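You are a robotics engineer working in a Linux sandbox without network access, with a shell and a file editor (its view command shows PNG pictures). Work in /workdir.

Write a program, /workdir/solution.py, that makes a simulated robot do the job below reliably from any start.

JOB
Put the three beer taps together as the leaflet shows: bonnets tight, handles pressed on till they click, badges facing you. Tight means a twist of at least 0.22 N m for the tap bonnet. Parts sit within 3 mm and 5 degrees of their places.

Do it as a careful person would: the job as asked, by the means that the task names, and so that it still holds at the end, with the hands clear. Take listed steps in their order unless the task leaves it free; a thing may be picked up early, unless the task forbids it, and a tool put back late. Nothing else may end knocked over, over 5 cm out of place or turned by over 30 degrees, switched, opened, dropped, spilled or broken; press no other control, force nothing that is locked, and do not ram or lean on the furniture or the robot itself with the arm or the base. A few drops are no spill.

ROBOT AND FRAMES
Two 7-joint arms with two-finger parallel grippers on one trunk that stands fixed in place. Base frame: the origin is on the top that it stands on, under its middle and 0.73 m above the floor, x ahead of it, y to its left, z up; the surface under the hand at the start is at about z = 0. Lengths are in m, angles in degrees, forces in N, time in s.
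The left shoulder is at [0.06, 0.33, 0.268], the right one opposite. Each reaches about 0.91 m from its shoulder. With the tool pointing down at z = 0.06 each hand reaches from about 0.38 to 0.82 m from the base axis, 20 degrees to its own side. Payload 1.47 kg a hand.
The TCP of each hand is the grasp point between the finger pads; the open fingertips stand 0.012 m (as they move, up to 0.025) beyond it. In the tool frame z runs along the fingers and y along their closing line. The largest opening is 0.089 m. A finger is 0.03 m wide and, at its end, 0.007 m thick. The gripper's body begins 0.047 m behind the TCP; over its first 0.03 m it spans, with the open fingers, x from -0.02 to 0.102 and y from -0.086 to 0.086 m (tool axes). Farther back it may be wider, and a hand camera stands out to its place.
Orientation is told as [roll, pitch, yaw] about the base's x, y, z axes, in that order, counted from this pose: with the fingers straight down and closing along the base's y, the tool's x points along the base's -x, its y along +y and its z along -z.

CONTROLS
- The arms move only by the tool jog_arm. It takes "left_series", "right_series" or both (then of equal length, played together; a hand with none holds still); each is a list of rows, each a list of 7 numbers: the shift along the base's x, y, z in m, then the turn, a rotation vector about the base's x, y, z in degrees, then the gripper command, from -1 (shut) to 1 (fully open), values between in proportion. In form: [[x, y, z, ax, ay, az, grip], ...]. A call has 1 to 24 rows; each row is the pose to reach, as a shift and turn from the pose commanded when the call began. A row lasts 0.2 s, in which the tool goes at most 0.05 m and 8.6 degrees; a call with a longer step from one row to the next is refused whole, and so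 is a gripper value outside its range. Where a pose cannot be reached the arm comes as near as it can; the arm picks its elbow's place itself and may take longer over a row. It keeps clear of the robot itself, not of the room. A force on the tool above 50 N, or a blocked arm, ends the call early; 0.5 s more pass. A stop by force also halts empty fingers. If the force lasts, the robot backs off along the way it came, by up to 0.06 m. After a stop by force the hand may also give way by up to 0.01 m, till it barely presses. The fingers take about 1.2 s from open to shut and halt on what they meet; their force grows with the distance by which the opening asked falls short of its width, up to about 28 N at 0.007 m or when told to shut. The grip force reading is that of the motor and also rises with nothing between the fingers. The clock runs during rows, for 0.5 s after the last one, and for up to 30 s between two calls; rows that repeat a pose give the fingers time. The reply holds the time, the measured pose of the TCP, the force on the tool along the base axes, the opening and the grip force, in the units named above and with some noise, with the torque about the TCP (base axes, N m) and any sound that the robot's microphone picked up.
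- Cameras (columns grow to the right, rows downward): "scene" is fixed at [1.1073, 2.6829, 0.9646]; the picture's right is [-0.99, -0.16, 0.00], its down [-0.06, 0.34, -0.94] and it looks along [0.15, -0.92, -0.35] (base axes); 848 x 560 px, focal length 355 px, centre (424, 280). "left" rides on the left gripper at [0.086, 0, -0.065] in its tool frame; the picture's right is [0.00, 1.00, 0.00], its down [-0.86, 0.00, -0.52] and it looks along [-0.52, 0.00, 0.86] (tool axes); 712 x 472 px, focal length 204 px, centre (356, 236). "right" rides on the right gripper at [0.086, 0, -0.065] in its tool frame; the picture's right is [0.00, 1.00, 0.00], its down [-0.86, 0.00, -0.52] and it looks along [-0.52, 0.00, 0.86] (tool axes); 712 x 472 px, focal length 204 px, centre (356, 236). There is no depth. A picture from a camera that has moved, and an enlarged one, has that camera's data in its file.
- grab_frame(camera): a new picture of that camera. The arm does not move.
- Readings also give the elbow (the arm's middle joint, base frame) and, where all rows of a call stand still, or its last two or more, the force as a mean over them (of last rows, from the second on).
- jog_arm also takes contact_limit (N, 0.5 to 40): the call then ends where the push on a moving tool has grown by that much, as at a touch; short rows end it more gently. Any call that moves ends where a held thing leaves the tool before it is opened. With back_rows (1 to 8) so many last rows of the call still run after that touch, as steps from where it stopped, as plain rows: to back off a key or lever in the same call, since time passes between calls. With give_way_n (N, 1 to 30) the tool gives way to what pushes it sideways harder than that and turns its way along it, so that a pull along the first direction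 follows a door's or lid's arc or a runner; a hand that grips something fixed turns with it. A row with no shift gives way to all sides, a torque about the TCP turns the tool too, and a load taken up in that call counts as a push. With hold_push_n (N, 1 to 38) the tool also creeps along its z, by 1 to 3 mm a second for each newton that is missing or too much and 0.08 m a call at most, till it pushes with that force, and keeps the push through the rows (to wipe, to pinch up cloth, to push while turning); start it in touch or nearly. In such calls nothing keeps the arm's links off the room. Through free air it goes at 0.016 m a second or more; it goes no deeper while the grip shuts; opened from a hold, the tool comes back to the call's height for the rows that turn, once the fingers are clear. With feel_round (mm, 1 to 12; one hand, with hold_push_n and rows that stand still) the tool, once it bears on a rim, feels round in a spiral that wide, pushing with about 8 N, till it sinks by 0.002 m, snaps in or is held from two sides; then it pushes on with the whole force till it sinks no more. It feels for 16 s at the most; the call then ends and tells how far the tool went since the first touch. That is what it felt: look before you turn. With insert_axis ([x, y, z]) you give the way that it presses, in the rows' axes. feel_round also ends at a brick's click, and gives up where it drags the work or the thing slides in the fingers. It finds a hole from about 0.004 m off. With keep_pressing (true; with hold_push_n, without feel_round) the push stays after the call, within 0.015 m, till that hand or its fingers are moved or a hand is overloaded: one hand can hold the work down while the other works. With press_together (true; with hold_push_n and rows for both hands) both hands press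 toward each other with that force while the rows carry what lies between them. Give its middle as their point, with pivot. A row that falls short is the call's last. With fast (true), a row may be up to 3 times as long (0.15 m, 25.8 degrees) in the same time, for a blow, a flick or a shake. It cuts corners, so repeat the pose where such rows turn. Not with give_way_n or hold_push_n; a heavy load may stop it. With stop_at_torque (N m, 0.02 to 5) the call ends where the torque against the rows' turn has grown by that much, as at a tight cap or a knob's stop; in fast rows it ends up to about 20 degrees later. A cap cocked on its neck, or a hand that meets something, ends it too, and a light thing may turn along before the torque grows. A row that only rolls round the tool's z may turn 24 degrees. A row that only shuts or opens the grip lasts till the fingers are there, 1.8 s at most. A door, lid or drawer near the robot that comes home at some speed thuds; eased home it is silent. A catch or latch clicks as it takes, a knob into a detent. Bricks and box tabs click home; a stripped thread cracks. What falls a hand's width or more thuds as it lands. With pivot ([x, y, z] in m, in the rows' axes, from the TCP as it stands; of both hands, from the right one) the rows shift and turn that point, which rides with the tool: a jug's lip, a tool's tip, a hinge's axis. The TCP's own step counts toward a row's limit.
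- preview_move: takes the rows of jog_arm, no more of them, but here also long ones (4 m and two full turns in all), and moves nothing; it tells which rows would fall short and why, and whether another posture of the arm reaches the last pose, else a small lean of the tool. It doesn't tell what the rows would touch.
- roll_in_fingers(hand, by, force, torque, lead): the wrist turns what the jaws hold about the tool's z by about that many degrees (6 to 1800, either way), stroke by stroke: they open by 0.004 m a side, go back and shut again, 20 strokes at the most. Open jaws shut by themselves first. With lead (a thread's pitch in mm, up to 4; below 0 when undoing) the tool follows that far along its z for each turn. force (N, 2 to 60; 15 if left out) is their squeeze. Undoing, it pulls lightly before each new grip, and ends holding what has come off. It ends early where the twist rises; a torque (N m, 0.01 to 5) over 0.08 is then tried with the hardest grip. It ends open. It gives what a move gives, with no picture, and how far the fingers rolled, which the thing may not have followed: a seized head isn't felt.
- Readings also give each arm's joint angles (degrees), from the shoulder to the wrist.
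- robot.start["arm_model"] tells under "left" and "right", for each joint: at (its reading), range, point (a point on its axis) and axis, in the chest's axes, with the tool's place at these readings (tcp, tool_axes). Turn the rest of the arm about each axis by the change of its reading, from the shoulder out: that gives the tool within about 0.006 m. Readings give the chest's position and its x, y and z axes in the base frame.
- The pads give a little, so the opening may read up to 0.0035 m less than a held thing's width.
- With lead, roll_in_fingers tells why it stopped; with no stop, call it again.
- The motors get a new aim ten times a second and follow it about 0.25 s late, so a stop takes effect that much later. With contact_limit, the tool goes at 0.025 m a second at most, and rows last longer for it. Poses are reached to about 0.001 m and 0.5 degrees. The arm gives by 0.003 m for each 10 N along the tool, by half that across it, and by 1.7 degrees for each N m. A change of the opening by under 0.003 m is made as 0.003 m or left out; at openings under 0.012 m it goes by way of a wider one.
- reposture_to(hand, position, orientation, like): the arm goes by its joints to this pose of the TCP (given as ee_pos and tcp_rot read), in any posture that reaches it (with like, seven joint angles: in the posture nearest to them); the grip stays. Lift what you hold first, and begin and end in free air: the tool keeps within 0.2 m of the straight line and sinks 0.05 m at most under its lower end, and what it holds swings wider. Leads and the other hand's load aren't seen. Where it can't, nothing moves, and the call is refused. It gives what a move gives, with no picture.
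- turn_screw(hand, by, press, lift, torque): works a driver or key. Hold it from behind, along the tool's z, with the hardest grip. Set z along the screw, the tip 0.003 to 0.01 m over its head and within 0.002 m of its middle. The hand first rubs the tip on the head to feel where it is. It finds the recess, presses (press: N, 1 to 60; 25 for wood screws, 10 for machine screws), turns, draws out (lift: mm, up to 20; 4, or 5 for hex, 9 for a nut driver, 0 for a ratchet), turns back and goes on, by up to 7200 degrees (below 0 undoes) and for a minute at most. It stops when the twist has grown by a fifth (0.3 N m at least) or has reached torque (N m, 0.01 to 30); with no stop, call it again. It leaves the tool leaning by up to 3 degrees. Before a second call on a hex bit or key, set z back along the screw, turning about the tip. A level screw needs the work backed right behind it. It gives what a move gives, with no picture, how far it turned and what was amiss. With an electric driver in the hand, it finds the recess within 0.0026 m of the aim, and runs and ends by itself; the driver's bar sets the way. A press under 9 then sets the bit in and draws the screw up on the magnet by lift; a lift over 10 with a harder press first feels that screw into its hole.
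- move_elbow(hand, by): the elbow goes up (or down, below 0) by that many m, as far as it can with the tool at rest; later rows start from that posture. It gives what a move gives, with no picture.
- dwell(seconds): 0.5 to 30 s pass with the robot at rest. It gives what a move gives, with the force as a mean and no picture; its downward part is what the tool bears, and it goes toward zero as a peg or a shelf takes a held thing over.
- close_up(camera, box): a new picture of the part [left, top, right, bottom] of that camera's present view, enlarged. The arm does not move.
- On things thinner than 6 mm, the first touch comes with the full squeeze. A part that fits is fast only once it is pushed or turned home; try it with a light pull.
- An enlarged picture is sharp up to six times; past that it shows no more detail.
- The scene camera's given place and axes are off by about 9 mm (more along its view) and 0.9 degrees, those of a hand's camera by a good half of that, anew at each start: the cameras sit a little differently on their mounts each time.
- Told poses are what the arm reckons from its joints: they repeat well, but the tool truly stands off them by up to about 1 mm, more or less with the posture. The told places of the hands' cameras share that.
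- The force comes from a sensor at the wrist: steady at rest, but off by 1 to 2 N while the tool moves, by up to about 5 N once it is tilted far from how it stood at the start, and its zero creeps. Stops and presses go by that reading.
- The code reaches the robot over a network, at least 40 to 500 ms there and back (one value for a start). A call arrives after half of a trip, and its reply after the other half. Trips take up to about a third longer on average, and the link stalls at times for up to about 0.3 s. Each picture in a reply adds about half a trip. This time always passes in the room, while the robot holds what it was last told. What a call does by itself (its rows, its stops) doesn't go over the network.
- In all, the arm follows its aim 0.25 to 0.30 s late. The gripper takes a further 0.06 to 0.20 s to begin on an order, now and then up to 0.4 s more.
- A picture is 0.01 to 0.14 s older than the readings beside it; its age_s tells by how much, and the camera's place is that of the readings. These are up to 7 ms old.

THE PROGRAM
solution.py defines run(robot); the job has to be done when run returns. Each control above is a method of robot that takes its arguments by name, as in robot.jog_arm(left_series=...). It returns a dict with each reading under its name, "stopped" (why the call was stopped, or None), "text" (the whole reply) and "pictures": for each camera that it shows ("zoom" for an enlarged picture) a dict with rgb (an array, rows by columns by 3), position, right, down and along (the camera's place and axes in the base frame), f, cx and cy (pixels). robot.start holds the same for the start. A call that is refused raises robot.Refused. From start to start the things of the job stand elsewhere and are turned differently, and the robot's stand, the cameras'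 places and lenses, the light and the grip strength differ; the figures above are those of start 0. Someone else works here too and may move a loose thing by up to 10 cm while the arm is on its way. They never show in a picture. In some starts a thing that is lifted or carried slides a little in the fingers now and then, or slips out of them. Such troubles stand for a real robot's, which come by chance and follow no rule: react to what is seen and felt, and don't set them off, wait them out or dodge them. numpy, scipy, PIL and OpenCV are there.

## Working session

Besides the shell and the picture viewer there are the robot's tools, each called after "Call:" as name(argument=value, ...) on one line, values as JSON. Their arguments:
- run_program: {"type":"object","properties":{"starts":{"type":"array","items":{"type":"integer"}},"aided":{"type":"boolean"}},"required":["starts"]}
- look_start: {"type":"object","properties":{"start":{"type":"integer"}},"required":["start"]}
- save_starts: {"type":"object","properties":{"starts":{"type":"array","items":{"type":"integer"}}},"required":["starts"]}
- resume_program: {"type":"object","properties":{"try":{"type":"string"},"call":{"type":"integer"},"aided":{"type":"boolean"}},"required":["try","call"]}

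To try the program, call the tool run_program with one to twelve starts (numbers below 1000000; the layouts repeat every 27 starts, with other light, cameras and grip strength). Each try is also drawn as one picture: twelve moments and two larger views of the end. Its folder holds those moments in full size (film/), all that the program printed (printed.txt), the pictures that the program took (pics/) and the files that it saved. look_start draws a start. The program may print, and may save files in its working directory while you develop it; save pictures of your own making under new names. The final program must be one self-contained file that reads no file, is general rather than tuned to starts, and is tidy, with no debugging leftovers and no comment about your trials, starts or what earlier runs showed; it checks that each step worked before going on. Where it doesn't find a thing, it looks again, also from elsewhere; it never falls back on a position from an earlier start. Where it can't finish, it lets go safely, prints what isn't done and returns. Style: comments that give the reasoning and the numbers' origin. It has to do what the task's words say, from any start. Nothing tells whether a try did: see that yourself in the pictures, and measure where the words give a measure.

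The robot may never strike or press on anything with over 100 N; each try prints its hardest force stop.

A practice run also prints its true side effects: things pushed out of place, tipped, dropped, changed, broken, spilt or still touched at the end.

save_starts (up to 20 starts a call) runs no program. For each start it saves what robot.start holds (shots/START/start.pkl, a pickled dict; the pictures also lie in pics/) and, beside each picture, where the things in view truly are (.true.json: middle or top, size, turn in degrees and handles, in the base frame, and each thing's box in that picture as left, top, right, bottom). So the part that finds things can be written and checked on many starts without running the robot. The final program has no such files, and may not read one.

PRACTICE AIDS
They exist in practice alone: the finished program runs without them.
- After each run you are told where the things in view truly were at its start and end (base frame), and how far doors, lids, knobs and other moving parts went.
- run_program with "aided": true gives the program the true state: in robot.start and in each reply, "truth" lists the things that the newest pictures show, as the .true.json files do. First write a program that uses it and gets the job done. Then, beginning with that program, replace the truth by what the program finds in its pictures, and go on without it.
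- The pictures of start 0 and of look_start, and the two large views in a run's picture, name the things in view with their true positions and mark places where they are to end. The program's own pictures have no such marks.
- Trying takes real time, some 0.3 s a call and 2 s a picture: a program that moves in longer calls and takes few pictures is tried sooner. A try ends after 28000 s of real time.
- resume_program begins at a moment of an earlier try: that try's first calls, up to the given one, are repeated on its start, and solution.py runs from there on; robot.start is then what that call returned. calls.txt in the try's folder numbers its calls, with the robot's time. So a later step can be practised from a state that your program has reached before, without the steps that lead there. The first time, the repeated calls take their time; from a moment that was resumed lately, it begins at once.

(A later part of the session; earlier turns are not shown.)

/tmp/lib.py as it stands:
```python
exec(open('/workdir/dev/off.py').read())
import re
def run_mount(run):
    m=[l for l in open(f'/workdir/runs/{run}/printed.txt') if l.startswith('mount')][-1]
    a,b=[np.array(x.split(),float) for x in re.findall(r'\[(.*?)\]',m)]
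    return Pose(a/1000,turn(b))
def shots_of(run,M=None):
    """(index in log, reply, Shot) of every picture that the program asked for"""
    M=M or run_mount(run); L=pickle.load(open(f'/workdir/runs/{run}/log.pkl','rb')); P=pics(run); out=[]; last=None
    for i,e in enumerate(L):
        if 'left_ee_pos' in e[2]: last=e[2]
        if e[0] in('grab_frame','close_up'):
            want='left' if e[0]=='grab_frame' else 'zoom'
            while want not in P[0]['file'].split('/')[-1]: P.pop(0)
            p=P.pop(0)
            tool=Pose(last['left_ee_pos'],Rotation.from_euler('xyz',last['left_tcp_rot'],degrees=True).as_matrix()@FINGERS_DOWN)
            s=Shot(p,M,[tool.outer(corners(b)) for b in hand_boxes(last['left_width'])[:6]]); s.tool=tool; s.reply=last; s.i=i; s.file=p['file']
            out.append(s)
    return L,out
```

```bash
cd /workdir/dev/src; sed -n 1,340p 7_job.py
```

```text
# ------------------------------------------------------------------------------------------------
# The job
# ------------------------------------------------------------------------------------------------

# Middle and half size of the counter within the left arm's reach, where the font and the parts
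# must be, and of the wider stretch over which a part that falls may roll.
WORK_AREA = (0.3, 0.62), (0.19, 0.46)
COUNTER = (0.28, 0.56), (0.22, 0.56)

# Views (x, y, z, yaw, lean) over the work area from above all that stands there. They differ in
# yaw as much as in place, which the calibration needs. The second lot is for a second try.
VIEWS = ([(0.33, 0.72, 0.33, -10, 0), (0.3, 0.55, 0.3, -90, 0), (0.3, 0.4, 0.27, -170, 12),
          (0.4, 0.35, 0.3, -180, 0), (0.4, 0.6, 0.3, -180, 15), (0.27, 0.64, 0.3, -180, -10),
          (0.4, 0.8, 0.3, -180, 0), (0.27, 0.88, 0.27, -180, 0), (0.3, 0.8, 0.3, -240, 0)],
         [(0.3, 0.75, 0.28, -150, 0), (0.3, 0.62, 0.28, -210, 0), (0.33, 0.5, 0.28, -150, 0)])

FULL_PUSH = 39  # push fits take up to about 35 N; at 50 N the arm stops by itself
TIGHT = 0.3     # N m: the 0.22 asked for, with room for the error of the reading


class Tap:
    def __init__(self, name, rim, socket):
        self.name, self.rim, self.socket = name, rim, socket
        self.stem = rim + STEM_TOP * UP
        self.colour = None

    def mouth(self, kind):
        """Where the foot of a part of this kind first meets the tap."""
        return {'piston': self.rim, 'badge': self.socket.place}.get(kind, self.stem)

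    def part(self, kind):
        """The part of this kind as it sits when it is home."""
        foot = np.r_[self.mouth(kind)[:2], self.rim[2] + FITS[kind].seat]
        colour = self.colour if kind in ('handle', 'badge') else None
        return Part(kind, colour, Pose(foot, self.socket.axes))


class Job:
    def __init__(self, robot):
        self.hand = Hand(robot)
        self.space = Space(self.hand)
        self.taps, self.done = [], set()
        self.front = 0.0        # the yaw that has the camera in front of the font
        self.views = []         # the wide views: stances, with the pictures first taken from them
        self.latest = []        # the newest pictures from these stances
        self.gone = []          # parts as they stood in those first pictures
        self.felt = []          # points at which the fingertips met something unseen
        self.missing = False    # a part has gone astray and is yet to be searched for
        self.taken_at = None    # the grasp with which the held part was taken

    # ---- the first look ----

    def calibrate(self, shots):
        self.hand.mount = find_mount(shots)
        print('mount', self.hand.mount.place * 1000, turn_between(np.eye(3), self.hand.mount.axes))  #dbg
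        for shot in shots:
            shot.correct(self.hand.mount)

    def survey(self):
        """Calibrate the camera, and find the font, the parts and the taps' colours."""
        hand = self.hand
        for views in VIEWS:
            for *place, yaw, lean in views:
                hand.untwist()
                hand.go(Stance(place, yaw, lean), 0.045)
                self.views.append((hand.stance, hand.look()))
            self.latest = [shot for _, shot in self.views]
            self.calibrate(self.latest)
            font = find_font(self.latest, *WORK_AREA)
            if font:
                break
        else:
            raise Trouble('the font was not found')
        self.space.fixed = font_surface(font)
        self.front = wrapped(heading(font.axes[:, 0]) - 180, outward(font.place))
        self.take_stock(self.latest + self.measure_taps(font), *WORK_AREA, [BOARD])
        self.space.fixed = np.vstack([self.space.fixed, *map(stand_surface, self.space.loose)])
        self.read_leaflet(font)

    def measure_taps(self, font):
        """Measure rims and sockets from close by; gives the wide pictures taken on the way."""
        hand = self.hand
        near, wide = [], []
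        # The same yaws as in placing, so that what is left of the camera's error is the same too.
        for x, y, z, swing, lean in ((-0.03, 0.05, 0.2, -60, 0), (-0.02, 0.06, 0.2, 0, 0),
                                     (-0.02, -0.06, 0.2, 0, 0), (0.08, 0, 0.2, 0, 20),
                                     (-0.03, -0.05, 0.22, 90, 0), (-0.1, 0, 0.23, 90, 0)):
            self.space.travel(Stance(font.outer([x, y, z]), self.front + swing, lean))
            near.append((swing, hand.look(font.outer([-SOCKET_BACK / 2, 0, RIM]), 0.11)))
            if swing == 0:
                wide.append(hand.look())
        self.calibrate(self.latest + wide + [shot for _, shot in near])
        for name, y in (('left', -PITCH), ('middle', 0), ('right', PITCH)):
            rim, _ = refined([shot for swing, shot in near if swing == 0], 'rim',
                             font @ Pose([0, y, RIM]))
            socket = Pose(rim.place + font.axes @ [-SOCKET_BACK, 0, SOCKET_TOP - RIM], font.axes)
            socket, _ = refined([shot for swing, shot in near if swing >= 0], 'socket', socket, FINE)
            print('tap', rim.place * 1000, socket.place * 1000)  #dbg
            self.taps.append(Tap(name, rim.place, Pose(socket.place, font.axes)))
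        return wide

    def read_leaflet(self, font):
        for x, y, lean in ((-0.07, 0.06, 15), (-0.08, 0.13, 10), (-0.04, 0, 25), (-0.06, -0.05, 15)):
            with contextlib.suppress(Trouble):
                self.space.travel(Stance(font.outer([x, y, 0.24]), self.front, lean))
                shot = self.hand.look(font.outer([-0.17, y + 0.02, 0.07]), 0.1)
                colours = read_colours(shot, font)
                print('colours', colours)  #dbg
                if colours:
                    for tap, colour in zip(self.taps, colours):
                        tap.colour = colour
                    return

    def take_stock(self, shots, middle, half, floors):
        """Replace what was known of the loose parts in an area by what the pictures show."""
        def within(part):
            return (abs(part.pose.place[:2] - middle) < half).all()

        found = [part for kind in FITS
                 for colour in (COLOURS if kind in ('handle', 'badge') else [None])
                 for part in find_parts(shots, kind, colour, middle, half, floors)]
        self.space.loose = ([part for part in self.space.loose if not within(part)]
                            + [part for part in found if within(part)])
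        print('stock', len(self.space.loose), [(p.kind[:3], *map(int, p.pose.place * 1000)) for p in found])  #dbg

    # ---- finding a part ----

    def stock(self, kind, colour):
        return [part for part in self.space.loose if (part.kind, part.colour) == (kind, colour)]

    def scan(self, middle):
        """Take stock anew within 0.13 m of a point: a thing may have been moved by 0.1 m."""
        target, shots = np.r_[middle[:2], 0.03], []
        for swing, side in ((40, 0.06), (0, 0), (-40, -0.06)):
            self.space.travel(self.space.viewpoint(target, outward(target) + swing, 0, 0.26, side))
            shots.append(self.hand.look(target, 0.19))
        self.take_stock(shots, target[:2], (0.13, 0.13), (0, BOARD))

    def identify(self, kind, colour, spot):
        """Look closely for a part that rests in any way at a spot; gives whether it is new."""
        shots = self.space.look_round(spot, 0.035 + 0.5 * SHAPES[kind].height)
        if len(shots) < 2:
            return False
        pose, support = find_fallen(shots, kind, spot)
        part = Part(kind, colour, pose)
        hue = colour or {'seal': 'red', 'collar': 'brass'}.get(kind)
        coloured = filled(shots, hue, (part.surface() + part.middle()) / 2).mean() if hue else 1
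        print('identify', kind, spot * 1000, part.middle() * 1000, 'tilt %.0f head %.0f support %.2f colour %.2f' % (pose.tilt(), heading(pose.axes[:, 2]), support, coloured), len(shots))  #dbg
        DEV(self, 'identify', part, (shots, spot))  #dbg
        # With all poses free to try, other things show up to 40 % of a part's edges by chance.
        if support < 0.43 or coloured < 0.15 or any(
                norm(other.middle() - part.middle()) < 0.012 for other in self.space.loose):
            return False
        self.space.loose.append(part)
        return True

    def search(self, kind, colour):
        """Look for a stray part where the counter has changed since the first look."""
        self.hand.grip(FULL_OPENING)
        self.latest = []
        for stance, _ in self.views:
            self.space.travel(stance)
            self.latest.append(self.hand.look())
        grid = level_grid(*COUNTER, 0.014, 0.002)
        first = [shot for _, shot in self.views]
        known = [part.surface() for part in self.gone + self.space.mounted]
        DEV(self, 'search', None, (first, self.latest, known))  #dbg
        # It may have come to lie just where another part stood, so such places come next.
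        tried = []
        for explained, count in ((known, 3), ([], 8)):
            for spot, change in peaks(grid, changes(first, self.latest, grid, explained), 0.04, count):
                print('   spot', spot * 1000, '%.1f' % change)  #dbg
                if all(norm(spot - other) > 0.015 for other in tried):
                    tried.append(spot)
                    if self.identify(kind, colour, spot):
                        return

    def locate(self, kind, colour):
        """Find a loose part of this kind, stand it up if need be, and measure it from close by."""
        space = self.space
        areas = [(x, y) for x in (0.28, 0.4) for y in (0.33, 0.87, 0.6)]
        searched = False
        for _ in range(16):
            known = self.stock(kind, colour)
            if self.missing or not (known or searched):
                self.search(kind, colour)
                self.missing, searched = False, True
            elif known:
                # A fallen part first; else the furthest, which leaves room for the near ones.
                part = max(known, key=lambda p: (p.pose.tilt() > 6,
                                                 norm(p.pose.place[:2] - SHOULDER[:2])))
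                if part.pose.tilt() > 6 or not standing_grasps(space, part):
                    self.turn_over(part)
                elif self.measure(part):
                    return part
                else:
                    self.gone.append(Part(kind, colour, part.pose))
                    self.scan(part.pose.place)
                    self.missing = len(self.stock(kind, colour)) < len(known)
            elif areas:
                self.scan(areas.pop(0))
        raise Trouble(f'no {kind} was found')

    def measure(self, part):
        """Measure an upright part from the side from which it is taken; False if it has gone."""
        grasp = standing_grasps(self.space, part)[0]
        shots = self.space.stereo(part.middle(), part.extent() + 0.008, grasp.yaw, grasp.lean)
        upright = turn(heading(part.pose.axes[:, 0]) * UP)
        pose, support = refined(shots, part.kind, Pose(part.pose.place, upright))
        print('located', part.kind, part.colour, pose.place * 1000, 'moved', (pose.place - part.pose.place) * 1000, '%.2f' % support)  #dbg
        if support < LEAST_SUPPORT or norm(pose.place - part.pose.place) > 0.008:
            return False
        part.pose = pose
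        return True

    def shows_print(self, pose, swing):
        """Look at the x side of an upright badge, from swing degrees off its axis."""
        middle = pose.outer(SHAPES['badge'].middle * UP)
        yaw = wrapped(heading(pose.axes[:, 0]) + 180 + swing, outward(middle))
        self.space.travel(self.space.viewpoint(middle, yaw, 20, 0.17))
        return printed(self.hand.look(middle, 0.045), pose)

    def find_front(self, badge):
        """Turn a badge's frame so that its x is the way that the print faces."""
        back = badge.pose @ Pose(np.zeros(3), turn(180 * UP))
        for pose, swing in ((badge.pose, 0), (back, 50), (badge.pose, 40), (back, -50)):
            with contextlib.suppress(Trouble):
                if self.shows_print(pose, swing):
                    badge.pose = pose
                    return
        raise Trouble('the print on the badge was not seen')

    # ---- taking and setting down ----

    def take(self, part, grasp, width, opening):
        """Close the fingers on a loose part, coming in along them."""
        hand, space = self.hand, self.space
        # The approach starts where the fingertips are 0.018 m short of the part.
        above = grasp.backed(fingertip(width) - grasp.inner(part.surface())[:, 2].min() + 0.018
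                             if part.pose.tilt() < 6 else 0.045)
        hand.grip(opening)
        space.travel(above)
        # Someone may have moved it since it was measured.
        pose, support = fit_edges([hand.look(part.middle(), part.extent())], part.shape,
                                  lambda x: part.pose.shifted([*x, 0]), [0.002] * 2,
                                  (0.003, 0.0015, 0.001))
        print('last look', part.kind, (pose.place - part.pose.place) * 1000, '%.2f' % support)  #dbg
        if support < 0.25 or norm(pose.place - part.pose.place) > 0.004:
            self.forget(part)
            raise Trouble(f'the {part.kind} is no longer where it was')
        if hand.move(grasp.shifted(0.002 * UP), contact_limit=4):
            print('touch', hand.pose.place - grasp.place, hand.push())  #dbg
            self.felt += [hand.pose.outer([x, y * (opening + 0.007), fingertip(opening)])
                          for x in (-0.012, 0, 0.012) for y in (-0.5, 0.5)]
            hand.go(above)
            self.forget(part)
            raise Trouble(f'the fingers met something on their way to the {part.kind}')
        hand.settle(grasp)
        held = hand.pose.inverse() @ part.pose
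        # The rubber seal gets less than the full squeeze, so that it stays round.
        hand.grip(0.016 if part.kind == 'seal' else 0)
        print('grip', part.kind, 'yaw %.0f lean %.0f' % (grasp.yaw, grasp.lean), hand.width, hand.reply['left_grip_force'], hand.force, hand.reply['left_joint angles'])  #dbg
        if abs(hand.width - width) > 0.003:
            hand.grip(opening)
            hand.go(above)
            self.forget(part)
            raise Trouble(f'the fingers did not close on the {part.kind}')
        # Closing has brought the part midway between the fingers, and flat against them.
        axis = held.axes[:, 2]
        askew = turn(np.degrees(np.cross(axis, unit(axis * [1, 0, 1]))))
        space.held = Part(part.kind, part.colour, Pose(held.place * [1, 0, 1], askew @ held.axes))
        space.loose.remove(part)
        self.gone.append(part)
        self.taken_at, hand.holds = grasp, hand.width

    def forget(self, part):
        """A fallen part has to be searched for anew; an upright one is measured again anyway."""
        if part.pose.tilt() > 6:
            self.space.loose.remove(part)
            self.missing = True

    def pick(self, kind, colour):
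        hand, fit = self.hand, FITS[kind]
        hand.grip(fit.opening)
        part = self.locate(kind, colour)
        if kind == 'badge':
            self.find_front(part)
        for grasp in standing_grasps(self.space, part)[:8]:
            if hand.reaches([grasp.backed(0.04), grasp]):
                self.take(part, grasp, fit.width, fit.opening)
                # Slowly and straight up, till it is off its peg or out of its ring.
                hand.go(grasp.shifted(0.03 * UP), 0.006)
                return
        raise Trouble(f'the {kind} cannot be reached')

    def set_down(self, stance):
        """Lower the held part by touch to about this stance, let go, and draw back."""
        hand, space = self.hand, self.space
        space.travel(stance.shifted(0.035 * UP))
        hand.tare()
        hand.move(stance.shifted(-0.004 * UP), contact_limit=3)
        print('set down', (hand.pose.place - stance.place) * 1000, hand.push(), hand.reply['left_joint angles'])  #dbg
        hand.ease_off()
        part = Part(space.held.kind, space.held.colour, hand.pose @ space.held.pose)
        space.held = None
        hand.grip(hand.width + 0.016)
        hand.go(hand.stance.backed(0.05), 0.01)
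        return part

    def plain_spots(self):
        """Places on the counter or on a board with no edge nearby, the roomiest first."""
        grid = level_grid((0.3, 0.56), (0.12, 0.46), 0, 0.002)
        plain = ~flat_edges(self.latest, grid)
        room = 0.002 * cv2.distanceTransform(plain.astype(np.uint8), cv2.DIST_L2, 5)
        return [spot for spot, radius in peaks(grid, room, 0.025, 120) if radius > 0.02]

    def turn_over(self, part):
        """Take a fallen part and set it down on a plain spot, up to a quarter turn nearer upright."""
        hand, space, width = self.hand, self.space, 2 * part.shape.radius
        hand.park_other()
        grid = level_grid(part.middle()[:2], (0.15, 0.15), BOARD, 0.002)
        edges = grid[flat_edges([shot for _, shot in self.views], grid)]
        ways = turning_grasps(space, part, np.vstack([edges, *self.felt]))
        for grasp, lean, quarters in ways[:8]:
            if hand.reaches([grasp.backed(0.045), grasp]):
                break
        else:
            raise Trouble(f'the fallen {part.kind} cannot be reached')
        print('turn over', part.kind, 'tilt %.0f' % part.pose.tilt(), 'yaw %.0f lean %.0f -> %.0f' % (grasp.yaw, grasp.lean, lean), quarters, len(ways))  #dbg
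        self.take(part, grasp, width, width + 0.014)
        hand.go(grasp.shifted(0.012 * UP), 0.006)
        # Unless it stands upright next, the spot must also allow the next quarter turn.
        leans = [lean] + [LEAN_BACK, -10, LEAN_FORWARD] * abs(np.sign(quarters))
        spot, yaw = turning_place(space, self.plain_spots(), leans, width + 0.016)
        turned = Stance(np.zeros(3), yaw, lean).outer(space.held.surface())
        under = np.r_[turned[:, :2].mean(axis=0), turned[:, 2].min()]
        print('bench', spot * 1000, yaw)  #dbg
        lying = self.set_down(Stance(spot - under, yaw, lean))
```

```bash
cd /workdir/dev/src; sed -n 341,670p 7_job.py; cat ../devtail.py ../lib.py
```

```text
        # Till it has been seen, the hand keeps clear of where it was left.
        self.gone.append(lying)
        self.missing = not self.identify(part.kind, part.colour, lying.middle())

    # ---- putting on ----

    def measure_hold(self):
        """Look at the part in the fingers, where it may have slid."""
        hand, held = self.hand, self.space.held
        tool, axis = hand.pose, held.pose.axes[:, 2]
        shot = hand.look(tool.outer(held.middle() - 0.1 * held.shape.height * axis), held.extent())
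        if held.kind in ('handle', 'badge'):
            # Their round outlines tell little across the axis, but show a slide along it.
            fits = [fit_edges([shot], held.shape,
                              lambda x, s=slid: tool @ held.pose.shifted((x[0] - s) * axis),
                              [0.003], (0.003, 0.0015, 0.001)) for slid in (0, 0.005, 0.01, 0.015)]
            pose, support = max(fits, key=lambda fit: fit[1])
            sure = support > fits[0][1] + 0.05
        else:
            # It can only turn about the line along which the fingers close.
            pivot = held.pose.outer(0.058 * UP) if held.kind == 'piston' else held.middle()

            def posed(x):
                swing = turn([0, x[3], 0])
                return tool @ Pose(pivot + swing @ (held.pose.place - pivot) + x[:3],
                                   swing @ held.pose.axes)

            pose, support = fit_edges([shot], held.shape, posed, [0.001, 0.0005, 0.002, 2],
                                      (0.003, 0.0015, 0.001, 0.0007))
            sure = support > 0.6
        print('held', held.kind, 'shift', (tool.inner(pose.place) - held.pose.place) * 1000, '%.2f' % support, sure, hand.width)  #dbg
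        if sure:
            held.pose = tool.inverse() @ pose
        DEV(self, 'held', held)  #dbg

    def placing(self, foot):
        """The stance that stands the held part upright with its foot at this place."""
        held = self.space.held
        # A badge is held with its print on the tool's y side, which is to face the front.
        yaw = self.front + 90 * (held.kind == 'badge')
        lean = upright_lean(held.pose)
        return Stance(foot - Stance(foot, yaw, lean).axes @ held.pose.place, yaw, lean)

    def insert(self, mouth, seat):
        """Lower the held part into or over a mouth, on toward its seat while it goes freely."""
        hand, space = self.hand, self.space

        def entered():
            # On a rim the part reads up to 2 mm too deep, by the error of its hold.
            return mouth[2] - (hand.pose @ space.held.pose).place[2] > 0.003

        for spiral in (3, 5, 7):
            # High enough for a part that has slid down by a centimetre or two.
            space.travel(self.placing(mouth + 0.024 * UP))
            self.measure_hold()
            hand.settle(self.placing(mouth + 0.012 * UP))
            hand.tare()
            hand.move(self.placing(seat), contact_limit=3.5)
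            print('down', space.held.kind, 'depth %.1f of %.1f' % ((mouth[2] - (hand.pose @ space.held.pose).place[2]) * 1000, (mouth[2] - seat[2]) * 1000), hand.push())  #dbg
            if not entered():
                # A chamfer leads it in under a little more push.
                hand.press(self.placing(mouth - 0.005 * UP).place[2], 8)
            if not entered():
                hand.ease_off()
                hand.feel_round(spiral)
                print('FELT', (hand.pose.place - self.placing(mouth).place) * 1000, hand.push(), hand.reply['stopped'] is None)  #dbg
            if entered():
                return
            hand.move(hand.stance.shifted(0.02 * UP))
        raise Trouble(f'the {space.held.kind} did not go on')

    def place(self, tap, part):
        """Put the held part on its tap, push it home and let go."""
        hand, kind = self.hand, part.kind
        self.insert(tap.mouth(kind), part.pose.place)
        home = self.placing(part.pose.place).place[2]
        if kind == 'bonnet':
            hand.press(home, 5)  # onto the start of its thread
        elif kind == 'handle':
            hand.press(home - 0.006, FULL_PUSH)
        elif kind == 'piston':
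            hand.press(home - 0.003, FULL_PUSH, home + 0.002)
        else:
            hand.press(home - 0.003, 20, home + 0.0015)
        print('seated at', (hand.pose.place - self.placing(part.pose.place).place) * 1000, hand.push(), hand.clicks)  #dbg
        hand.ease_off()
        self.space.held = None
        self.space.mounted.append(part)
        hand.grip(FITS[kind].opening)

    def rise(self, tap, part):
        """Go straight up till the fingertips are 0.02 m above the tap."""
        hand = self.hand
        top = max(tap.stem[2], part.surface()[:, 2].max())
        hand.go(hand.stance.shifted(max(top + 0.045 - hand.pose.place[2], 0) * UP), 0.015)

    def lower_onto(self, tap, part, stance, opening):
        """Bring the empty fingers straight down to a stance at a tap, or till they touch."""
        hand = self.hand
        hand.grip(opening)
        top = max(tap.stem[2], part.surface()[:, 2].max())
        above = stance.shifted((top + 0.05 - stance.place[2]) * UP)
        self.space.travel(above)
        hand.settle(above)
        hand.tare()
        return hand.move(stance, contact_limit=4)

    def screw(self, tap, undo=0):
        """Screw a bonnet tight, in strokes of the wrist; the open fingers are round it already.

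        With undo it is first backed off by that many strokes, to start its thread afresh.
        """
        hand, fit = self.hand, FITS['bonnet']
        # Joint 7 is then as far from its one end at a stroke's start as from the other at its end.
        start = Stance(tap.rim + 0.022 * UP, outward(tap.rim) + 80)
        end = Stance(start.place, start.yaw - 170)
        turned, snug = 0, False
        # The thread takes three turns, or seven strokes.
        for stroke in range(-undo, 14):
            hand.go(end if stroke < 0 else start)
            hand.tare()
            rest = hand.twist
            hand.grip(0)
            if abs(hand.width - fit.width) > 0.003:
                hand.grip(fit.opening)
                return False
            if stroke < 0:
                hand.jog(end.path_to(start.shifted(0.001 * UP), 1, 15))
            elif snug:
                # In small steps from a fresh grip, since the twist now rises 0.04 N m a degree.
                while hand.twist - rest < TIGHT and hand.stance.yaw > start.yaw - 40:
                    hand.jog([Stance(start.place, hand.stance.yaw - 2)])
                print('twist %.2f' % (hand.twist - rest), turned, start.yaw - hand.stance.yaw)  #dbg
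                snug = hand.twist - rest >= TIGHT
                if snug:
                    hand.ease_off()
                    hand.grip(fit.opening)
                    return True
            else:
                # A light push till the thread has taken; then the hand just follows its pitch.
                if turned < 300:
                    hand.press(start.place[2] - 0.006, 5)
                else:
                    hand.jog([start.shifted(-0.0012 * UP)])
                # A stop takes 0.25 s to act, so the last turn is made slowly.
                rows = hand.stance.path_to(Stance(hand.stance.place, end.yaw), 1,
                                           23 if turned < 800 else 9)
                snug = bool(hand.jog(rows, stop_at_torque=0.18))
                turned += start.yaw - hand.stance.yaw
            hand.ease_off()
            hand.grip(fit.opening)
        return False

    def inspect(self, tap, part):
        """Look at a part on its tap; gives its pose, or None if it is not there."""
        kind, home = part.kind, part.pose
        if kind == 'piston':
            kind, home = 'stem', Pose(tap.rim + STEM_TOP * UP)
        # A badge can lean by 4 degrees in its slot, about the slot's middle.
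        slot = home.outer(0.008 * UP)
        give = 3 if kind == 'badge' else 1e-6
        starts = [(rise, 0) for rise in (0, 0.005, 0.01, 0.016, 0.024)]
        starts += [(0, -3.5), (0, 3.5)] * (kind == 'badge')
        for swing, lean in ((0, 0), (-30, 15)):
            if kind in ('handle', 'badge'):
                yaw = self.front + (90 + swing) * (kind == 'badge') + swing * (kind == 'handle')
                shots = self.space.stereo(part.middle() + 0.01 * UP, 0.055, yaw, lean, 0.18)
            else:
                shots = self.space.stereo(tap.stem - 0.02 * UP, 0.04, self.front + swing, lean, 0.17)

            def fitted(rise, tilt):
                def posed(x):
                    swung = turn((tilt + x[3]) * home.axes[:, 1])
                    return Pose(slot + swung @ (home.place - slot) + x[:3] + rise * UP,
                                swung @ home.axes)
                return fit_edges(shots, SHAPES[kind], posed, [0.002, 0.002, 0.003, give], ROUGH)

            pose, support = max(itertools.starmap(fitted, starts), key=lambda fit: fit[1])
            print('check', kind, (pose.place - home.place) * 1000, 'tilt %.1f' % pose.tilt(), '%.2f' % support)  #dbg
            DEV(self, 'check', part, (shots, tap))  #dbg
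            if support > LEAST_SUPPORT:
                if part.kind not in ('handle', 'badge'):
                    # The stem moves a little as the parts go on; the next is aimed at it afresh.
                    stem, support = refined(shots, 'stem', pose if kind == 'stem' else Pose(tap.stem))
                    if support > 0.6:
                        tap.stem = stem.place
                return Pose(part.pose.place + pose.place - home.place, pose.axes)
        return None

    def push_home(self, tap, part, proud):
        """Press a part that stands proud with the fingertips; they straddle the stem if need be."""
        hand = self.hand
        opening = 0.013 if part.kind in ('seal', 'collar') else 0.0
        top = part.pose.outer((part.shape.height + fingertip(opening)) * UP)
        raised = Part(part.kind, part.colour, part.pose.shifted(max(proud, 0) * UP))
        self.lower_onto(tap, raised, Stance(top, self.front + 90 * (part.kind == 'badge')), opening)
        hand.press(top[2] - 0.004, FULL_PUSH)
        print('pushed home', (hand.pose.place - top) * 1000, hand.push(), hand.clicks)  #dbg

    def straighten(self, tap, badge):
        """Take a leaning badge again, stand it on its foot, and let go gently."""
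        hand, fit = self.hand, FITS['badge']
        grasp = Stance(badge.pose.outer((fit.grip_height + fingertip(fit.width)) * UP),
                       self.front + 90)
        if not self.lower_onto(tap, badge, grasp, fit.opening):
            hand.grip(0)
            hand.press(grasp.place[2] - 0.003, 6)
            hand.ease_off()
            hand.grip(0.013)
            hand.grip(fit.opening)

    def put_right(self, tap, part, seen):
        """Deal with a part that is on its tap but not yet home; gives whether it is now fast."""
        proud = seen.place[2] - part.pose.place[2]
        if part.kind == 'bonnet':
            grasp = Stance(tap.rim + 0.022 * UP, outward(tap.rim))
            if self.lower_onto(tap, part, grasp, FITS['bonnet'].opening):
                return False
            # One that sticks high up is cocked on its thread.
            return self.screw(tap, undo=3 * bool(proud > 0.002))
        if part.kind == 'badge' and proud < 0.002:
            self.straighten(tap, part)
        else:
            self.push_home(tap, part, proud)
        return True

    def regroup(self, part):
        """After trouble: let go of what is not held for sure, and get clear of the work."""
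        hand, space = self.hand, self.space
        if space.held and hand.lost_hold():
            foot = (hand.pose @ space.held.pose).place
            space.held = None
            if norm((foot - part.pose.place)[:2]) < 0.012:
                space.mounted.append(part)  # it may have dropped into its place: look there first
            else:
                self.missing = True
        if not space.held:
            hand.grip(min(max(hand.opening, hand.width + 0.014), FULL_OPENING))
        hand.move(hand.stance.shifted(np.clip(0.27 - hand.pose.place[2], 0, 0.04) * UP),
                  contact_limit=8)

    def mount(self, kind, tap):
        """Put one part on a tap and see that it is home; gives whether it is."""
        hand, space, part = self.hand, self.space, tap.part(kind)
        self.felt = []
        fast, mended = False, 0
        for _ in range(9):
            try:
                print('=====', kind, tap.name, hand.reply['time'])  #dbg
                DEV(self, 'mount', part, tap)  #dbg
                if part not in space.mounted:
                    if not space.held:
                        self.pick(kind, part.colour)
                    clicks = hand.clicks
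                    self.place(tap, part)
                    fast = self.screw(tap) if kind == 'bonnet' else (
                        kind != 'handle' or hand.clicks > clicks)
                    self.rise(tap, part)
                seen = self.inspect(tap, part)
                if seen is None:
                    space.mounted.remove(part)
                    self.missing = True
                    continue
                # The job allows 3 mm and 5 degrees. The first look leaves a millimetre for its
                # own error; what has been put right once need only be within the limits.
                off = norm(seen.outer(part.shape.height / 2 * UP) - part.middle())
                proud = seen.place[2] - part.pose.place[2]
                if fast and (off < 0.003 and seen.tilt() < 4.5 if mended or kind == 'bonnet'
                             else proud < 0.002 and seen.tilt() < 2):
                    return kind != 'badge' or any(self.shows_print(seen, s) for s in (35, -35))
                if mended == 3:
                    return False
                mended += 1
                fast = self.put_right(tap, part, seen)
                self.rise(tap, part)
            except Trouble as trouble:
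                print(f'{kind} of the {tap.name} tap: {trouble}')
                DEV(self, 'trouble', part)  #dbg
                self.regroup(part)
        return False

    # ---- the whole ----

    def put_back(self):
        """Return a part that could not be put on to where it was taken from."""
        if self.space.held:
            self.space.loose.append(self.set_down(self.taken_at))

    def work(self):
        self.survey()
        for before, kind in zip([None, *FITS], FITS):
            for tap in self.taps:
                if before and (before, tap.name) not in self.done:
                    continue
                if kind in ('handle', 'badge') and tap.colour is None:
                    print(f'The leaflet could not be read, so the {tap.name} {kind} is left off.')
                elif self.mount(kind, tap):
                    self.done.add((kind, tap.name))
                self.put_back()

    def finish(self):
        """Leave the hand empty and well above the work."""
        hand = self.hand
        with contextlib.suppress(Trouble, Blocked):
            self.put_back()
        with contextlib.suppress(Trouble, Blocked):
            if self.space.held:
                # There is no way back, so it is let go on whatever is right under it.
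                hand.move(hand.stance.shifted(-hand.pose.place[2] * UP), contact_limit=3)
                self.space.held = None
            hand.grip(min(hand.width + 0.02, FULL_OPENING))
            hand.go(hand.stance.shifted(max(0.32 - hand.pose.place[2], 0) * UP))


def run(robot):
    job = Job(robot)
    try:
        job.work()
    except (Trouble, Blocked) as trouble:
        print(f'Stopped: {trouble}')
    job.finish()
    undone = [f'{kind} of the {name} tap' for kind in FITS for name in ('left', 'middle', 'right')
              if (kind, name) not in job.done]
    print('Not done: ' + ', '.join(undone) if undone else 'All three taps are put together.')

# ---------------- development harness (not part of the final program) ----------------
import pickle, time as _time, traceback, os, copy
np.set_printoptions(precision=2, suppress=True, linewidth=250)
_LOG = []
def _things():
    for e in _LOG[::-1]:
        tr = e[2].get('truth')
        if tr: return tr['things'] if isinstance(tr, dict) else tr
    return []
def _plain(o):
    if isinstance(o, Shot): return dict(_c='Shot', **{k: _plain(v) for k, v in o.__dict__.items() if k not in ('soft', 'hidden')})
    if isinstance(o, Part): return dict(_c='Part', kind=o.kind, colour=o.colour, pose=_plain(o.pose))
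    if isinstance(o, (Pose, Tap)): return dict(_c=type(o).__name__, **{k: _plain(v) for k, v in o.__dict__.items()})
    if isinstance(o, (list, tuple)): return [_plain(v) for v in o]
    if isinstance(o, dict): return {k: _plain(v) for k, v in o.items()}
    return o
def _rich(o):
    if isinstance(o, list): return [_rich(v) for v in o]
    if isinstance(o, dict):
        d = {k: _rich(v) for k, v in o.items()}
        if '_c' not in d: return d
        c = globals()[d.pop('_c')]
        if c is Part: return Part(**d)
        x = c.__new__(c); x.__dict__.update(d)
        if c is Shot:
            x.soft = cv2.GaussianBlur(16 * np.sqrt(x.rgb.astype(np.float32) + 4), (0, 0), 0.7); x.hidden = x.covered(x.fingers)
        return x
    return o
def _save(name, o): pickle.dump(_plain(o), open(name + '.pkl', 'wb'))
def _ncalls(): return len([e for e in _LOG if e[0] != 'dev'])
def DEV(job, what, part, extra=None):
    n = _ncalls()
    if what == 'mount':
        if not os.path.exists('views.pkl'): _save('views', job.views)
        skip = ('hand', 'space', 'views', 'latest', 'robot', 'reply')
        _LOG.append(('dev', dict(what=what, n=n, kind=part.kind, tap=extra.name, state=copy.deepcopy(_plain([{k: v for k, v in o.__dict__.items() if k not in skip} for o in (job, job.hand, job.space)]))), {}))
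    elif what == 'trouble':
        job.hand.look()
        print('     at', job.hand.pose.place * 1000, job.hand.width, 'call', n)
        for t in _things():
            if part.kind in t['name']: print('     truth', t['name'], t['centre'], 'tilt', t['tilt'], 'yaw', t.get('yaw'))
    elif what == 'search': _save(f'search{n}', extra)
    elif what in ('identify', 'check'):
        near = [t for t in _things() if part.kind in t['name'] and norm(t['centre'] - part.middle()) < 0.06]
        if what == 'identify':
            _save(f'identify{n}', (*extra, part, near))
            for t in near: print('     truth', t['centre'], 'tilt', t['tilt'], 'yaw', t.get('yaw'))
        else: _LOG.append(('dev', dict(what=what, n=n, part=_plain(part), tap=copy.deepcopy(_plain(extra[1])), truth=near), {}))
    elif what == 'held':
        c = job.hand.pose.outer(part.middle())
        for t in _things():
            if part.kind in t['name'] and norm(t['centre'] - c) < 0.03: print('     truth-minus-belief', (t['centre'] - c) * 1000, 'tilt', t['tilt'])
class _Spy:
    def __init__(s, r): s._r = r; s.start = r.start; s.Refused = r.Refused
    def __getattr__(s, name):
        def call(**kw):
            t = _time.time(); rep = getattr(s._r, name)(**kw); rep['real'] = _time.time() - t; rep['pics'] = list(rep.get('pictures', {}))
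            _LOG.append((name, kw, {k: v for k, v in rep.items() if k != 'pictures'}))
            if name == 'jog_arm':
                if 'heard' in rep['text'] and 'snap' not in rep['text']: print('   HEARD', [l for l in rep['text'].split('\n') if 'heard' in l])
                if 'out of reach' in rep['text']: print('   SHORT', [l for l in rep['text'].split('\n') if 'out of reach' in l])
                if rep['left_elbow'][0] < -0.125 or abs(rep['left_joint angles'][2]) > 62 or rep['left_joint angles'][0] > 36: print('   ELBOW', rep['left_elbow'], rep['left_ee_pos'], rep['left_joint angles'])
            return rep
        return call
_run = run
def run(robot):
    t = _time.time()
    try: _run(_Spy(robot))
    except Exception: traceback.print_exc(file=__import__('sys').stdout)
    finally:
        pickle.dump(_LOG, open('log.pkl', 'wb'))
        print('real time %.0f' % (_time.time() - t)); print(' ' * 1500)
exec(open('/workdir/dev/off.py').read())
import re
_src=open('/workdir/dev/devtail.py').read(); exec(_src[_src.index('def _plain'):_src.index('def _save')])
def run_mount(run):
    m=[l for l in open(f'/workdir/runs/{run}/printed.txt') if l.startswith('mount')][-1]
    a,b=[np.array(x.split(),float) for x in re.findall(r'\[(.*?)\]',m)]
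    return Pose(a/1000,turn(b))
def refs(run):
    """the log, and for every picture that the program asked for a light reference"""
    M=_plain(run_mount(run)); L=pickle.load(open(f'/workdir/runs/{run}/log.pkl','rb')); out=[]; last=None
    P=[f for f in sorted(glob.glob(f'/workdir/runs/{run}/pics/*.png'),key=lambda f:(int(f.split('/')[-1].split('_')[0]),f)) if not f.split('/')[-1].startswith('000') and 'scene' not in f.split('/')[-1]]
    for i,e in enumerate(L):
        if 'left_ee_pos' in e[2]: last=e[2]
        if e[0] in('grab_frame','close_up'):
            want='left' if e[0]=='grab_frame' else 'zoom'
            while want not in P[0].split('/')[-1]: P.pop(0)
            out.append(dict(i=i,file=P.pop(0),M=M,pos=last['left_ee_pos'],rot=last['left_tcp_rot'],width=last['left_width']))
    return L,out
def shot(r):
    j=json.load(open(r['file'][:-3]+'json')); j['rgb']=cv2.imread(r['file'])[...,::-1]
    tool=Pose(r['pos'],Rotation.from_euler('xyz',r['rot'],degrees=True).as_matrix()@FINGERS_DOWN)
    M=r['M'] if isinstance(r['M'],Pose) else _rich(r['M'])
    s=Shot(j,M,[tool.outer(corners(b)) for b in hand_boxes(r['width'])[:6]]); s.tool=tool; return s
def case(name): return _rich(pickle.load(open(f'/workdir/data/{name}.pkl','rb')))
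def cases(): return sorted([f.split('/')[-1][:-4] for f in glob.glob('/workdir/data/*_*.pkl')],key=lambda n:tuple(map(int,n.split('_'))))
```

```bash
cd /workdir; cat dev/off.py dev/dry.py dev/x_release.py dev/x_drops.py dev/mkdata.py; cat /tmp/e1.py; ls runs | tail -30; df -h /workdir | tail -1
```

```text
import sys,pickle,glob,json,time,numpy as np,cv2
np.set_printoptions(precision=4,suppress=True,linewidth=170)
for f in sorted(glob.glob('/workdir/dev/src/*.py')): exec(compile(open(f).read(),f,'exec'))
sys.path.insert(0,'/workdir/dev')
from vis import CAL
from sheet import sheet
from truth import truth
def mount(s): c=np.array(CAL[s]); return Pose(c[:3]/1000,turn(c[3:]))
def load(s,run='008'): return {l['tag']:Shot(l['pic'],mount(s)) for l in pickle.load(open(f'/workdir/runs/{run}_start{s}/log.pkl','rb'))}
def overlay(shot,shape,pose,k=1,im=None,col=(0,255,0)):
    im=cv2.resize(shot.rgb,None,fx=k,fy=k,interpolation=cv2.INTER_CUBIC) if im is None else im
    for u in shot.pixels(pose.outer(shape.edges(pose.inner(shot.camera.place))[0])):
        cv2.circle(im,tuple(int(a) for a in np.round(((u+.5)*k-.5)*16)),10,col,-1,cv2.LINE_AA,4)
    return im
def crop(shot,shape,pose,n=300,half=None):
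    P=shot.pixels(pose.outer(shape.edges(pose.inner(shot.camera.place))[0])); c=(P.max(0)+P.min(0))/2; h=half or (P.max(0)-P.min(0)).max()*0.65
    k=n/2/h; M=np.array([[k,0,n/2-k*c[0]],[0,k,n/2-k*c[1]]]); im=cv2.warpAffine(shot.rgb,M,(n,n),flags=cv2.INTER_CUBIC)
    for u in (P-c)*k+n/2: cv2.circle(im,tuple(int(a) for a in np.round(u*16)),10,(0,255,0),-1,cv2.LINE_AA,4)
    return im
def pics(run):
    out=[]
    for f in sorted(glob.glob(f'/workdir/runs/{run}/pics/*.png')):
        if f.split('/')[-1].startswith('000') or 'scene' in f: continue
        j=json.load(open(f[:-3]+'json')); j['rgb']=cv2.imread(f)[...,::-1]; j['file']=f; out.append(j)
    return out
exec(open('/workdir/dev/off.py').read())
# dry run of the planner with a fake hand and true places
class Fake:
    def __init__(s): s.stance=s.pose=Stance([.3,.8,.3],-240); s.width=.03; s.camera=Pose([.0862,0,-.0653]); s.n=0
    def go(s,g,step=0): s.stance=s.pose=g; s.n+=1
    def untwist(s): pass
def setup(st):
    job=Job.__new__(Job); job.hand=h=Fake(); job.space=sp=Space(h); font=Pose([.26,.64,0]); sp.fixed=font_surface(font); job.front=-180
    for t in truth(st):
        k=[k for k in FITS if k in t['name']]
        if k: sp.loose.append(Part(k[0],None,Pose([*t['centre'][:2],.008],turn((t['yaw']-90)*UP))))
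    sp.fixed=np.vstack([sp.fixed,*map(stand_surface,sp.loose)])
    job.taps=[Tap(n,np.array([.26,y,.106]),Pose([.19,y,.117])) for n,y in zip('lmr',(.55,.64,.73))]
    return job,h,sp
if __name__=='__main__':
  print([comfortable(Stance(v[:3],*v[3:])) for vs in VIEWS for v in vs])
  for st in map(int,sys.argv[1:]):
    job,h,sp=setup(st)
    t0=time.time(); out=[]
    for kind in FITS:
        for i,p in enumerate(sorted([p for p in sp.loose if p.kind==kind],key=lambda p:-norm(p.pose.place[:2]-SHOULDER[:2]))):
          try:
            tap=job.taps[i]; part=tap.part(kind)
            h.width=FITS[kind].opening; g=standing_grasps(sp,p)[0]; h.n=0
            sp.travel(sp.viewpoint(p.middle(),g.yaw,g.lean,.19,.07)); v=sp.viewpoint(p.middle(),g.yaw,g.lean); sp.travel(v)
            if kind=='badge':
                m=p.pose.outer(.049*UP); sp.travel(sp.viewpoint(m,wrapped(heading(p.pose.axes[:,0])+180,outward(m)),20,.17))
            sp.travel(g.backed(fingertip(FITS[kind].width)-g.inner(p.surface())[:,2].min()+.018))
            cl=sp.clearance(g,sp.obstacles(but=p),h.width)
            sp.loose.remove(p); sp.held=Part(kind,None,g.inverse()@p.pose); h.width=FITS[kind].width; h.go(g.shifted(.03*UP))
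            sp.travel(job.placing(tap.mouth(kind)+.024*UP)); h.go(job.placing(part.pose.place)); sp.held=None; sp.mounted.append(part); h.width=FITS[kind].opening; job.rise(tap,part)
            if kind in('handle','badge'): a=(part.middle()+.01*UP,job.front+90*(kind=='badge'),0,.18)
            else: a=(tap.stem-.02*UP,job.front,0,.17)
            for side in (.07,0): sp.travel(sp.viewpoint(*a,side))
            if kind=='badge':
                m=part.pose.outer(.049*UP); v=sp.viewpoint(m,wrapped(215,outward(m)),20,.17); sp.travel(v)
            out.append('%s %.0f/%.0f/%.0f c%.0f n%d'%(kind[:3],g.yaw,g.lean,v.lean,cl*1000,h.n))
          except Exception as e: out.append('!!! %s %r'%(kind,e)); sp.held=None
        h.width=.0889
        for v in VIEWS[0]:
            try: sp.travel(Stance(v[:3],*v[3:]))
            except Trouble as e: out.append('!!! view %s %s'%(kind,v))
    print(st,out,'%.1f'%(time.time()-t0),flush=True)

# practice only: open the fingers somewhere along the carry, to make fallen parts to test on
def _release(job, goal, share):
    hand, space = job.hand, job.space
    ends, start = [], hand.stance
    hand.go, hand.untwist = (lambda s, step=0: ends.append(s)), (lambda: None)
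    try: space.travel(goal)
    finally: del hand.go, hand.untwist
    path = []
    for e in ends:
        p = (path[-1] if path else start).path_to(e, 0.035, 7.5); path += p + p[-1:] * 3
    k = int(share * len(path)); path = path[:k + 3]
    rows = hand.rows(path)
    for r in rows[k:]: r[6] = 2 * (hand.width + 0.012) / FULL_OPENING - 1
    rows = (rows + rows[-1:] * 2)
    if len(rows) > 24:
        cut = len(rows) - 24; hand.jog(path[:cut])
        rows = hand.rows(path[cut:]); 
        for r in rows[max(k - cut, 0):]: r[6] = 2 * (hand.width + 0.012) / FULL_OPENING - 1
        rows = rows + rows[-1:] * 2
    hand.opening = hand.width + 0.012
    hand.take(hand.call('jog_arm', left_series=rows)); hand.stance = hand.aim = path[-1]
    print('RELEASE at', (path[min(k, len(path) - 1)] @ space.held.pose).place * 1000, 'share %.2f' % share)
    return (path[min(k, len(path) - 1)] @ space.held.pose).place

def _run(robot):
    job = Job(robot); job.survey(); hand, space = job.hand, job.space
    rng = np.random.default_rng(int(abs(robot.start['right_ee_pos'][0]) * 1e4))
    _save('stock', dict(loose=space.loose, taps=job.taps, fixed=space.fixed, mount=hand.mount))
    fallen = []
    for kind in FITS:
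        for i in rng.permutation(3)[:2]:
            tap = job.taps[i]; part = tap.part(kind)
            try:
                if not any(standing_grasps(space, p) for p in job.stock(kind, part.colour)[:3]): continue
                job.locate_real = job.locate
                def locate(kind, colour):
                    for p in sorted(job.stock(kind, colour), key=lambda p: -norm(p.pose.place[:2] - SHOULDER[:2])):
                        if standing_grasps(space, p) and job.measure(p): return p
                    raise Trouble('none')
                job.locate = locate
                job.pick(kind, part.colour)
                at = _release(job, job.placing(tap.mouth(kind) + 0.024 * UP), rng.uniform())
                space.held = None; hand.holds = 0
                job.regroup(part); hand.grip(FULL_OPENING); hand.call('dwell', seconds=3)
                n0, seen = len(_LOG), []
                for stance, _ in job.views:
                    space.travel(stance); hand.look()
                    seen += [t for t in _things() if t['name'].split()[-1] in FITS]
                known = [p.middle() for p in space.loose] + fallen
                new = {tuple(t['centre']): t for t in seen if all(norm(t['centre'] - c) > 0.006 for c in known)}
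                new = list({tuple(np.round(np.array(k) / 0.01)): t for k, t in new.items()}.values())
                print('DROP', kind, at * 1000, [(t['name'], t['centre'], t['tilt']) for t in new])
                n1, spot = len(_LOG), None
                for t in new:
                    c = np.array(t['centre']); fallen.append(c); k = t['name'].split()[-1]; s = SHAPES[k]
                    space.fixed = np.vstack([space.fixed, c + circle(s.height / 2, s.radius if k != 'badge' else .008, 10)[0], c + s.height / 2 * UP * (t['tilt'] < 60)])
                for t in new:
                    if kind in t['name'] and t['centre'][2] > -0.01:
                        spot = np.r_[np.array(t['centre'][:2]) + rng.normal(0, .006, 2), 0.014]
                        space.look_round(spot, 0.035 + 0.5 * SHAPES[kind].height); break
                _LOG.append(('dev', dict(what='drop', kind=kind, colour=part.colour, at=at, new=new, n0=n0, n1=n1, n2=len(_LOG), spot=spot, gone=_plain(job.gone[-1]), loose=_plain(space.loose)), {}))
            except Trouble as trouble:
                print('trouble', kind, trouble)
                if space.held and not hand.lost_hold(): job.put_back()
                job.regroup(part); job.missing = False
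exec(open('/workdir/dev/lib.py').read())
import os
os.makedirs('/workdir/data',exist_ok=True)
for run in sys.argv[1:]:
    L,S=refs(run); stock=pickle.load(open(f'/workdir/runs/{run}/stock.pkl','rb'))
    before=S[:9]; gone=[]
    for k,e in enumerate([e[1] for e in L if e[0]=='dev' and e[1]['what']=='drop']):
        after=[s for s in S if e['n0']<=s['i']<e['n1']]; close=[s for s in S if e['n1']<=s['i']<e['n2']]
        gone.append(e['gone'])
        pickle.dump(dict(e,first=S[:9],before=before,after=after,close=close,stock=stock,run=run,gones=list(gone)),open(f'/workdir/data/{run[9:]}_{k}.pkl','wb'))
        before=after
exec(open('/workdir/dev/lib.py').read())
import io,contextlib
out={}
for n in cases()[int(sys.argv[1])::2]:
    c=case(n)
    if c['spot'] is None or len(c['close'])<2: continue
    t=[t for t in c['new'] if c['kind'] in t['name']][0]
    S=[shot(r) for r in c['close']]; t0=time.time()
    with contextlib.redirect_stdout(io.StringIO()) as f: pose,sup=find_fallen(S,c['kind'],c['spot'])
    p=Part(c['kind'],c['colour'],pose); out[n]=(_plain(pose),sup)
    print(n,c['kind'],t['centre'],t['tilt'],'| err %.1f tilt %.0f sup %.2f'%(norm(p.middle()-t['centre'])*1000,pose.tilt(),sup),len(S),'%.0fs'%(time.time()-t0),flush=True)
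pickle.dump(out,open(f'/tmp/fit{sys.argv[1]}.pkl','wb'))
026_start11
026_start12
026_start13
026_start15
026_start2
026_start3
026_start4
026_start6
026_start7
026_start8
026_start9
027_start7
028_start0
028_start10
028_start11
028_start15
028_start4
028_start7
029_start0
029_start1
029_start10
029_start12
029_start13
029_start17
029_start19
029_start2
029_start3
029_start4
029_start6
029_start7
/dev/vda        252G  4.7G   77G   6% /
```

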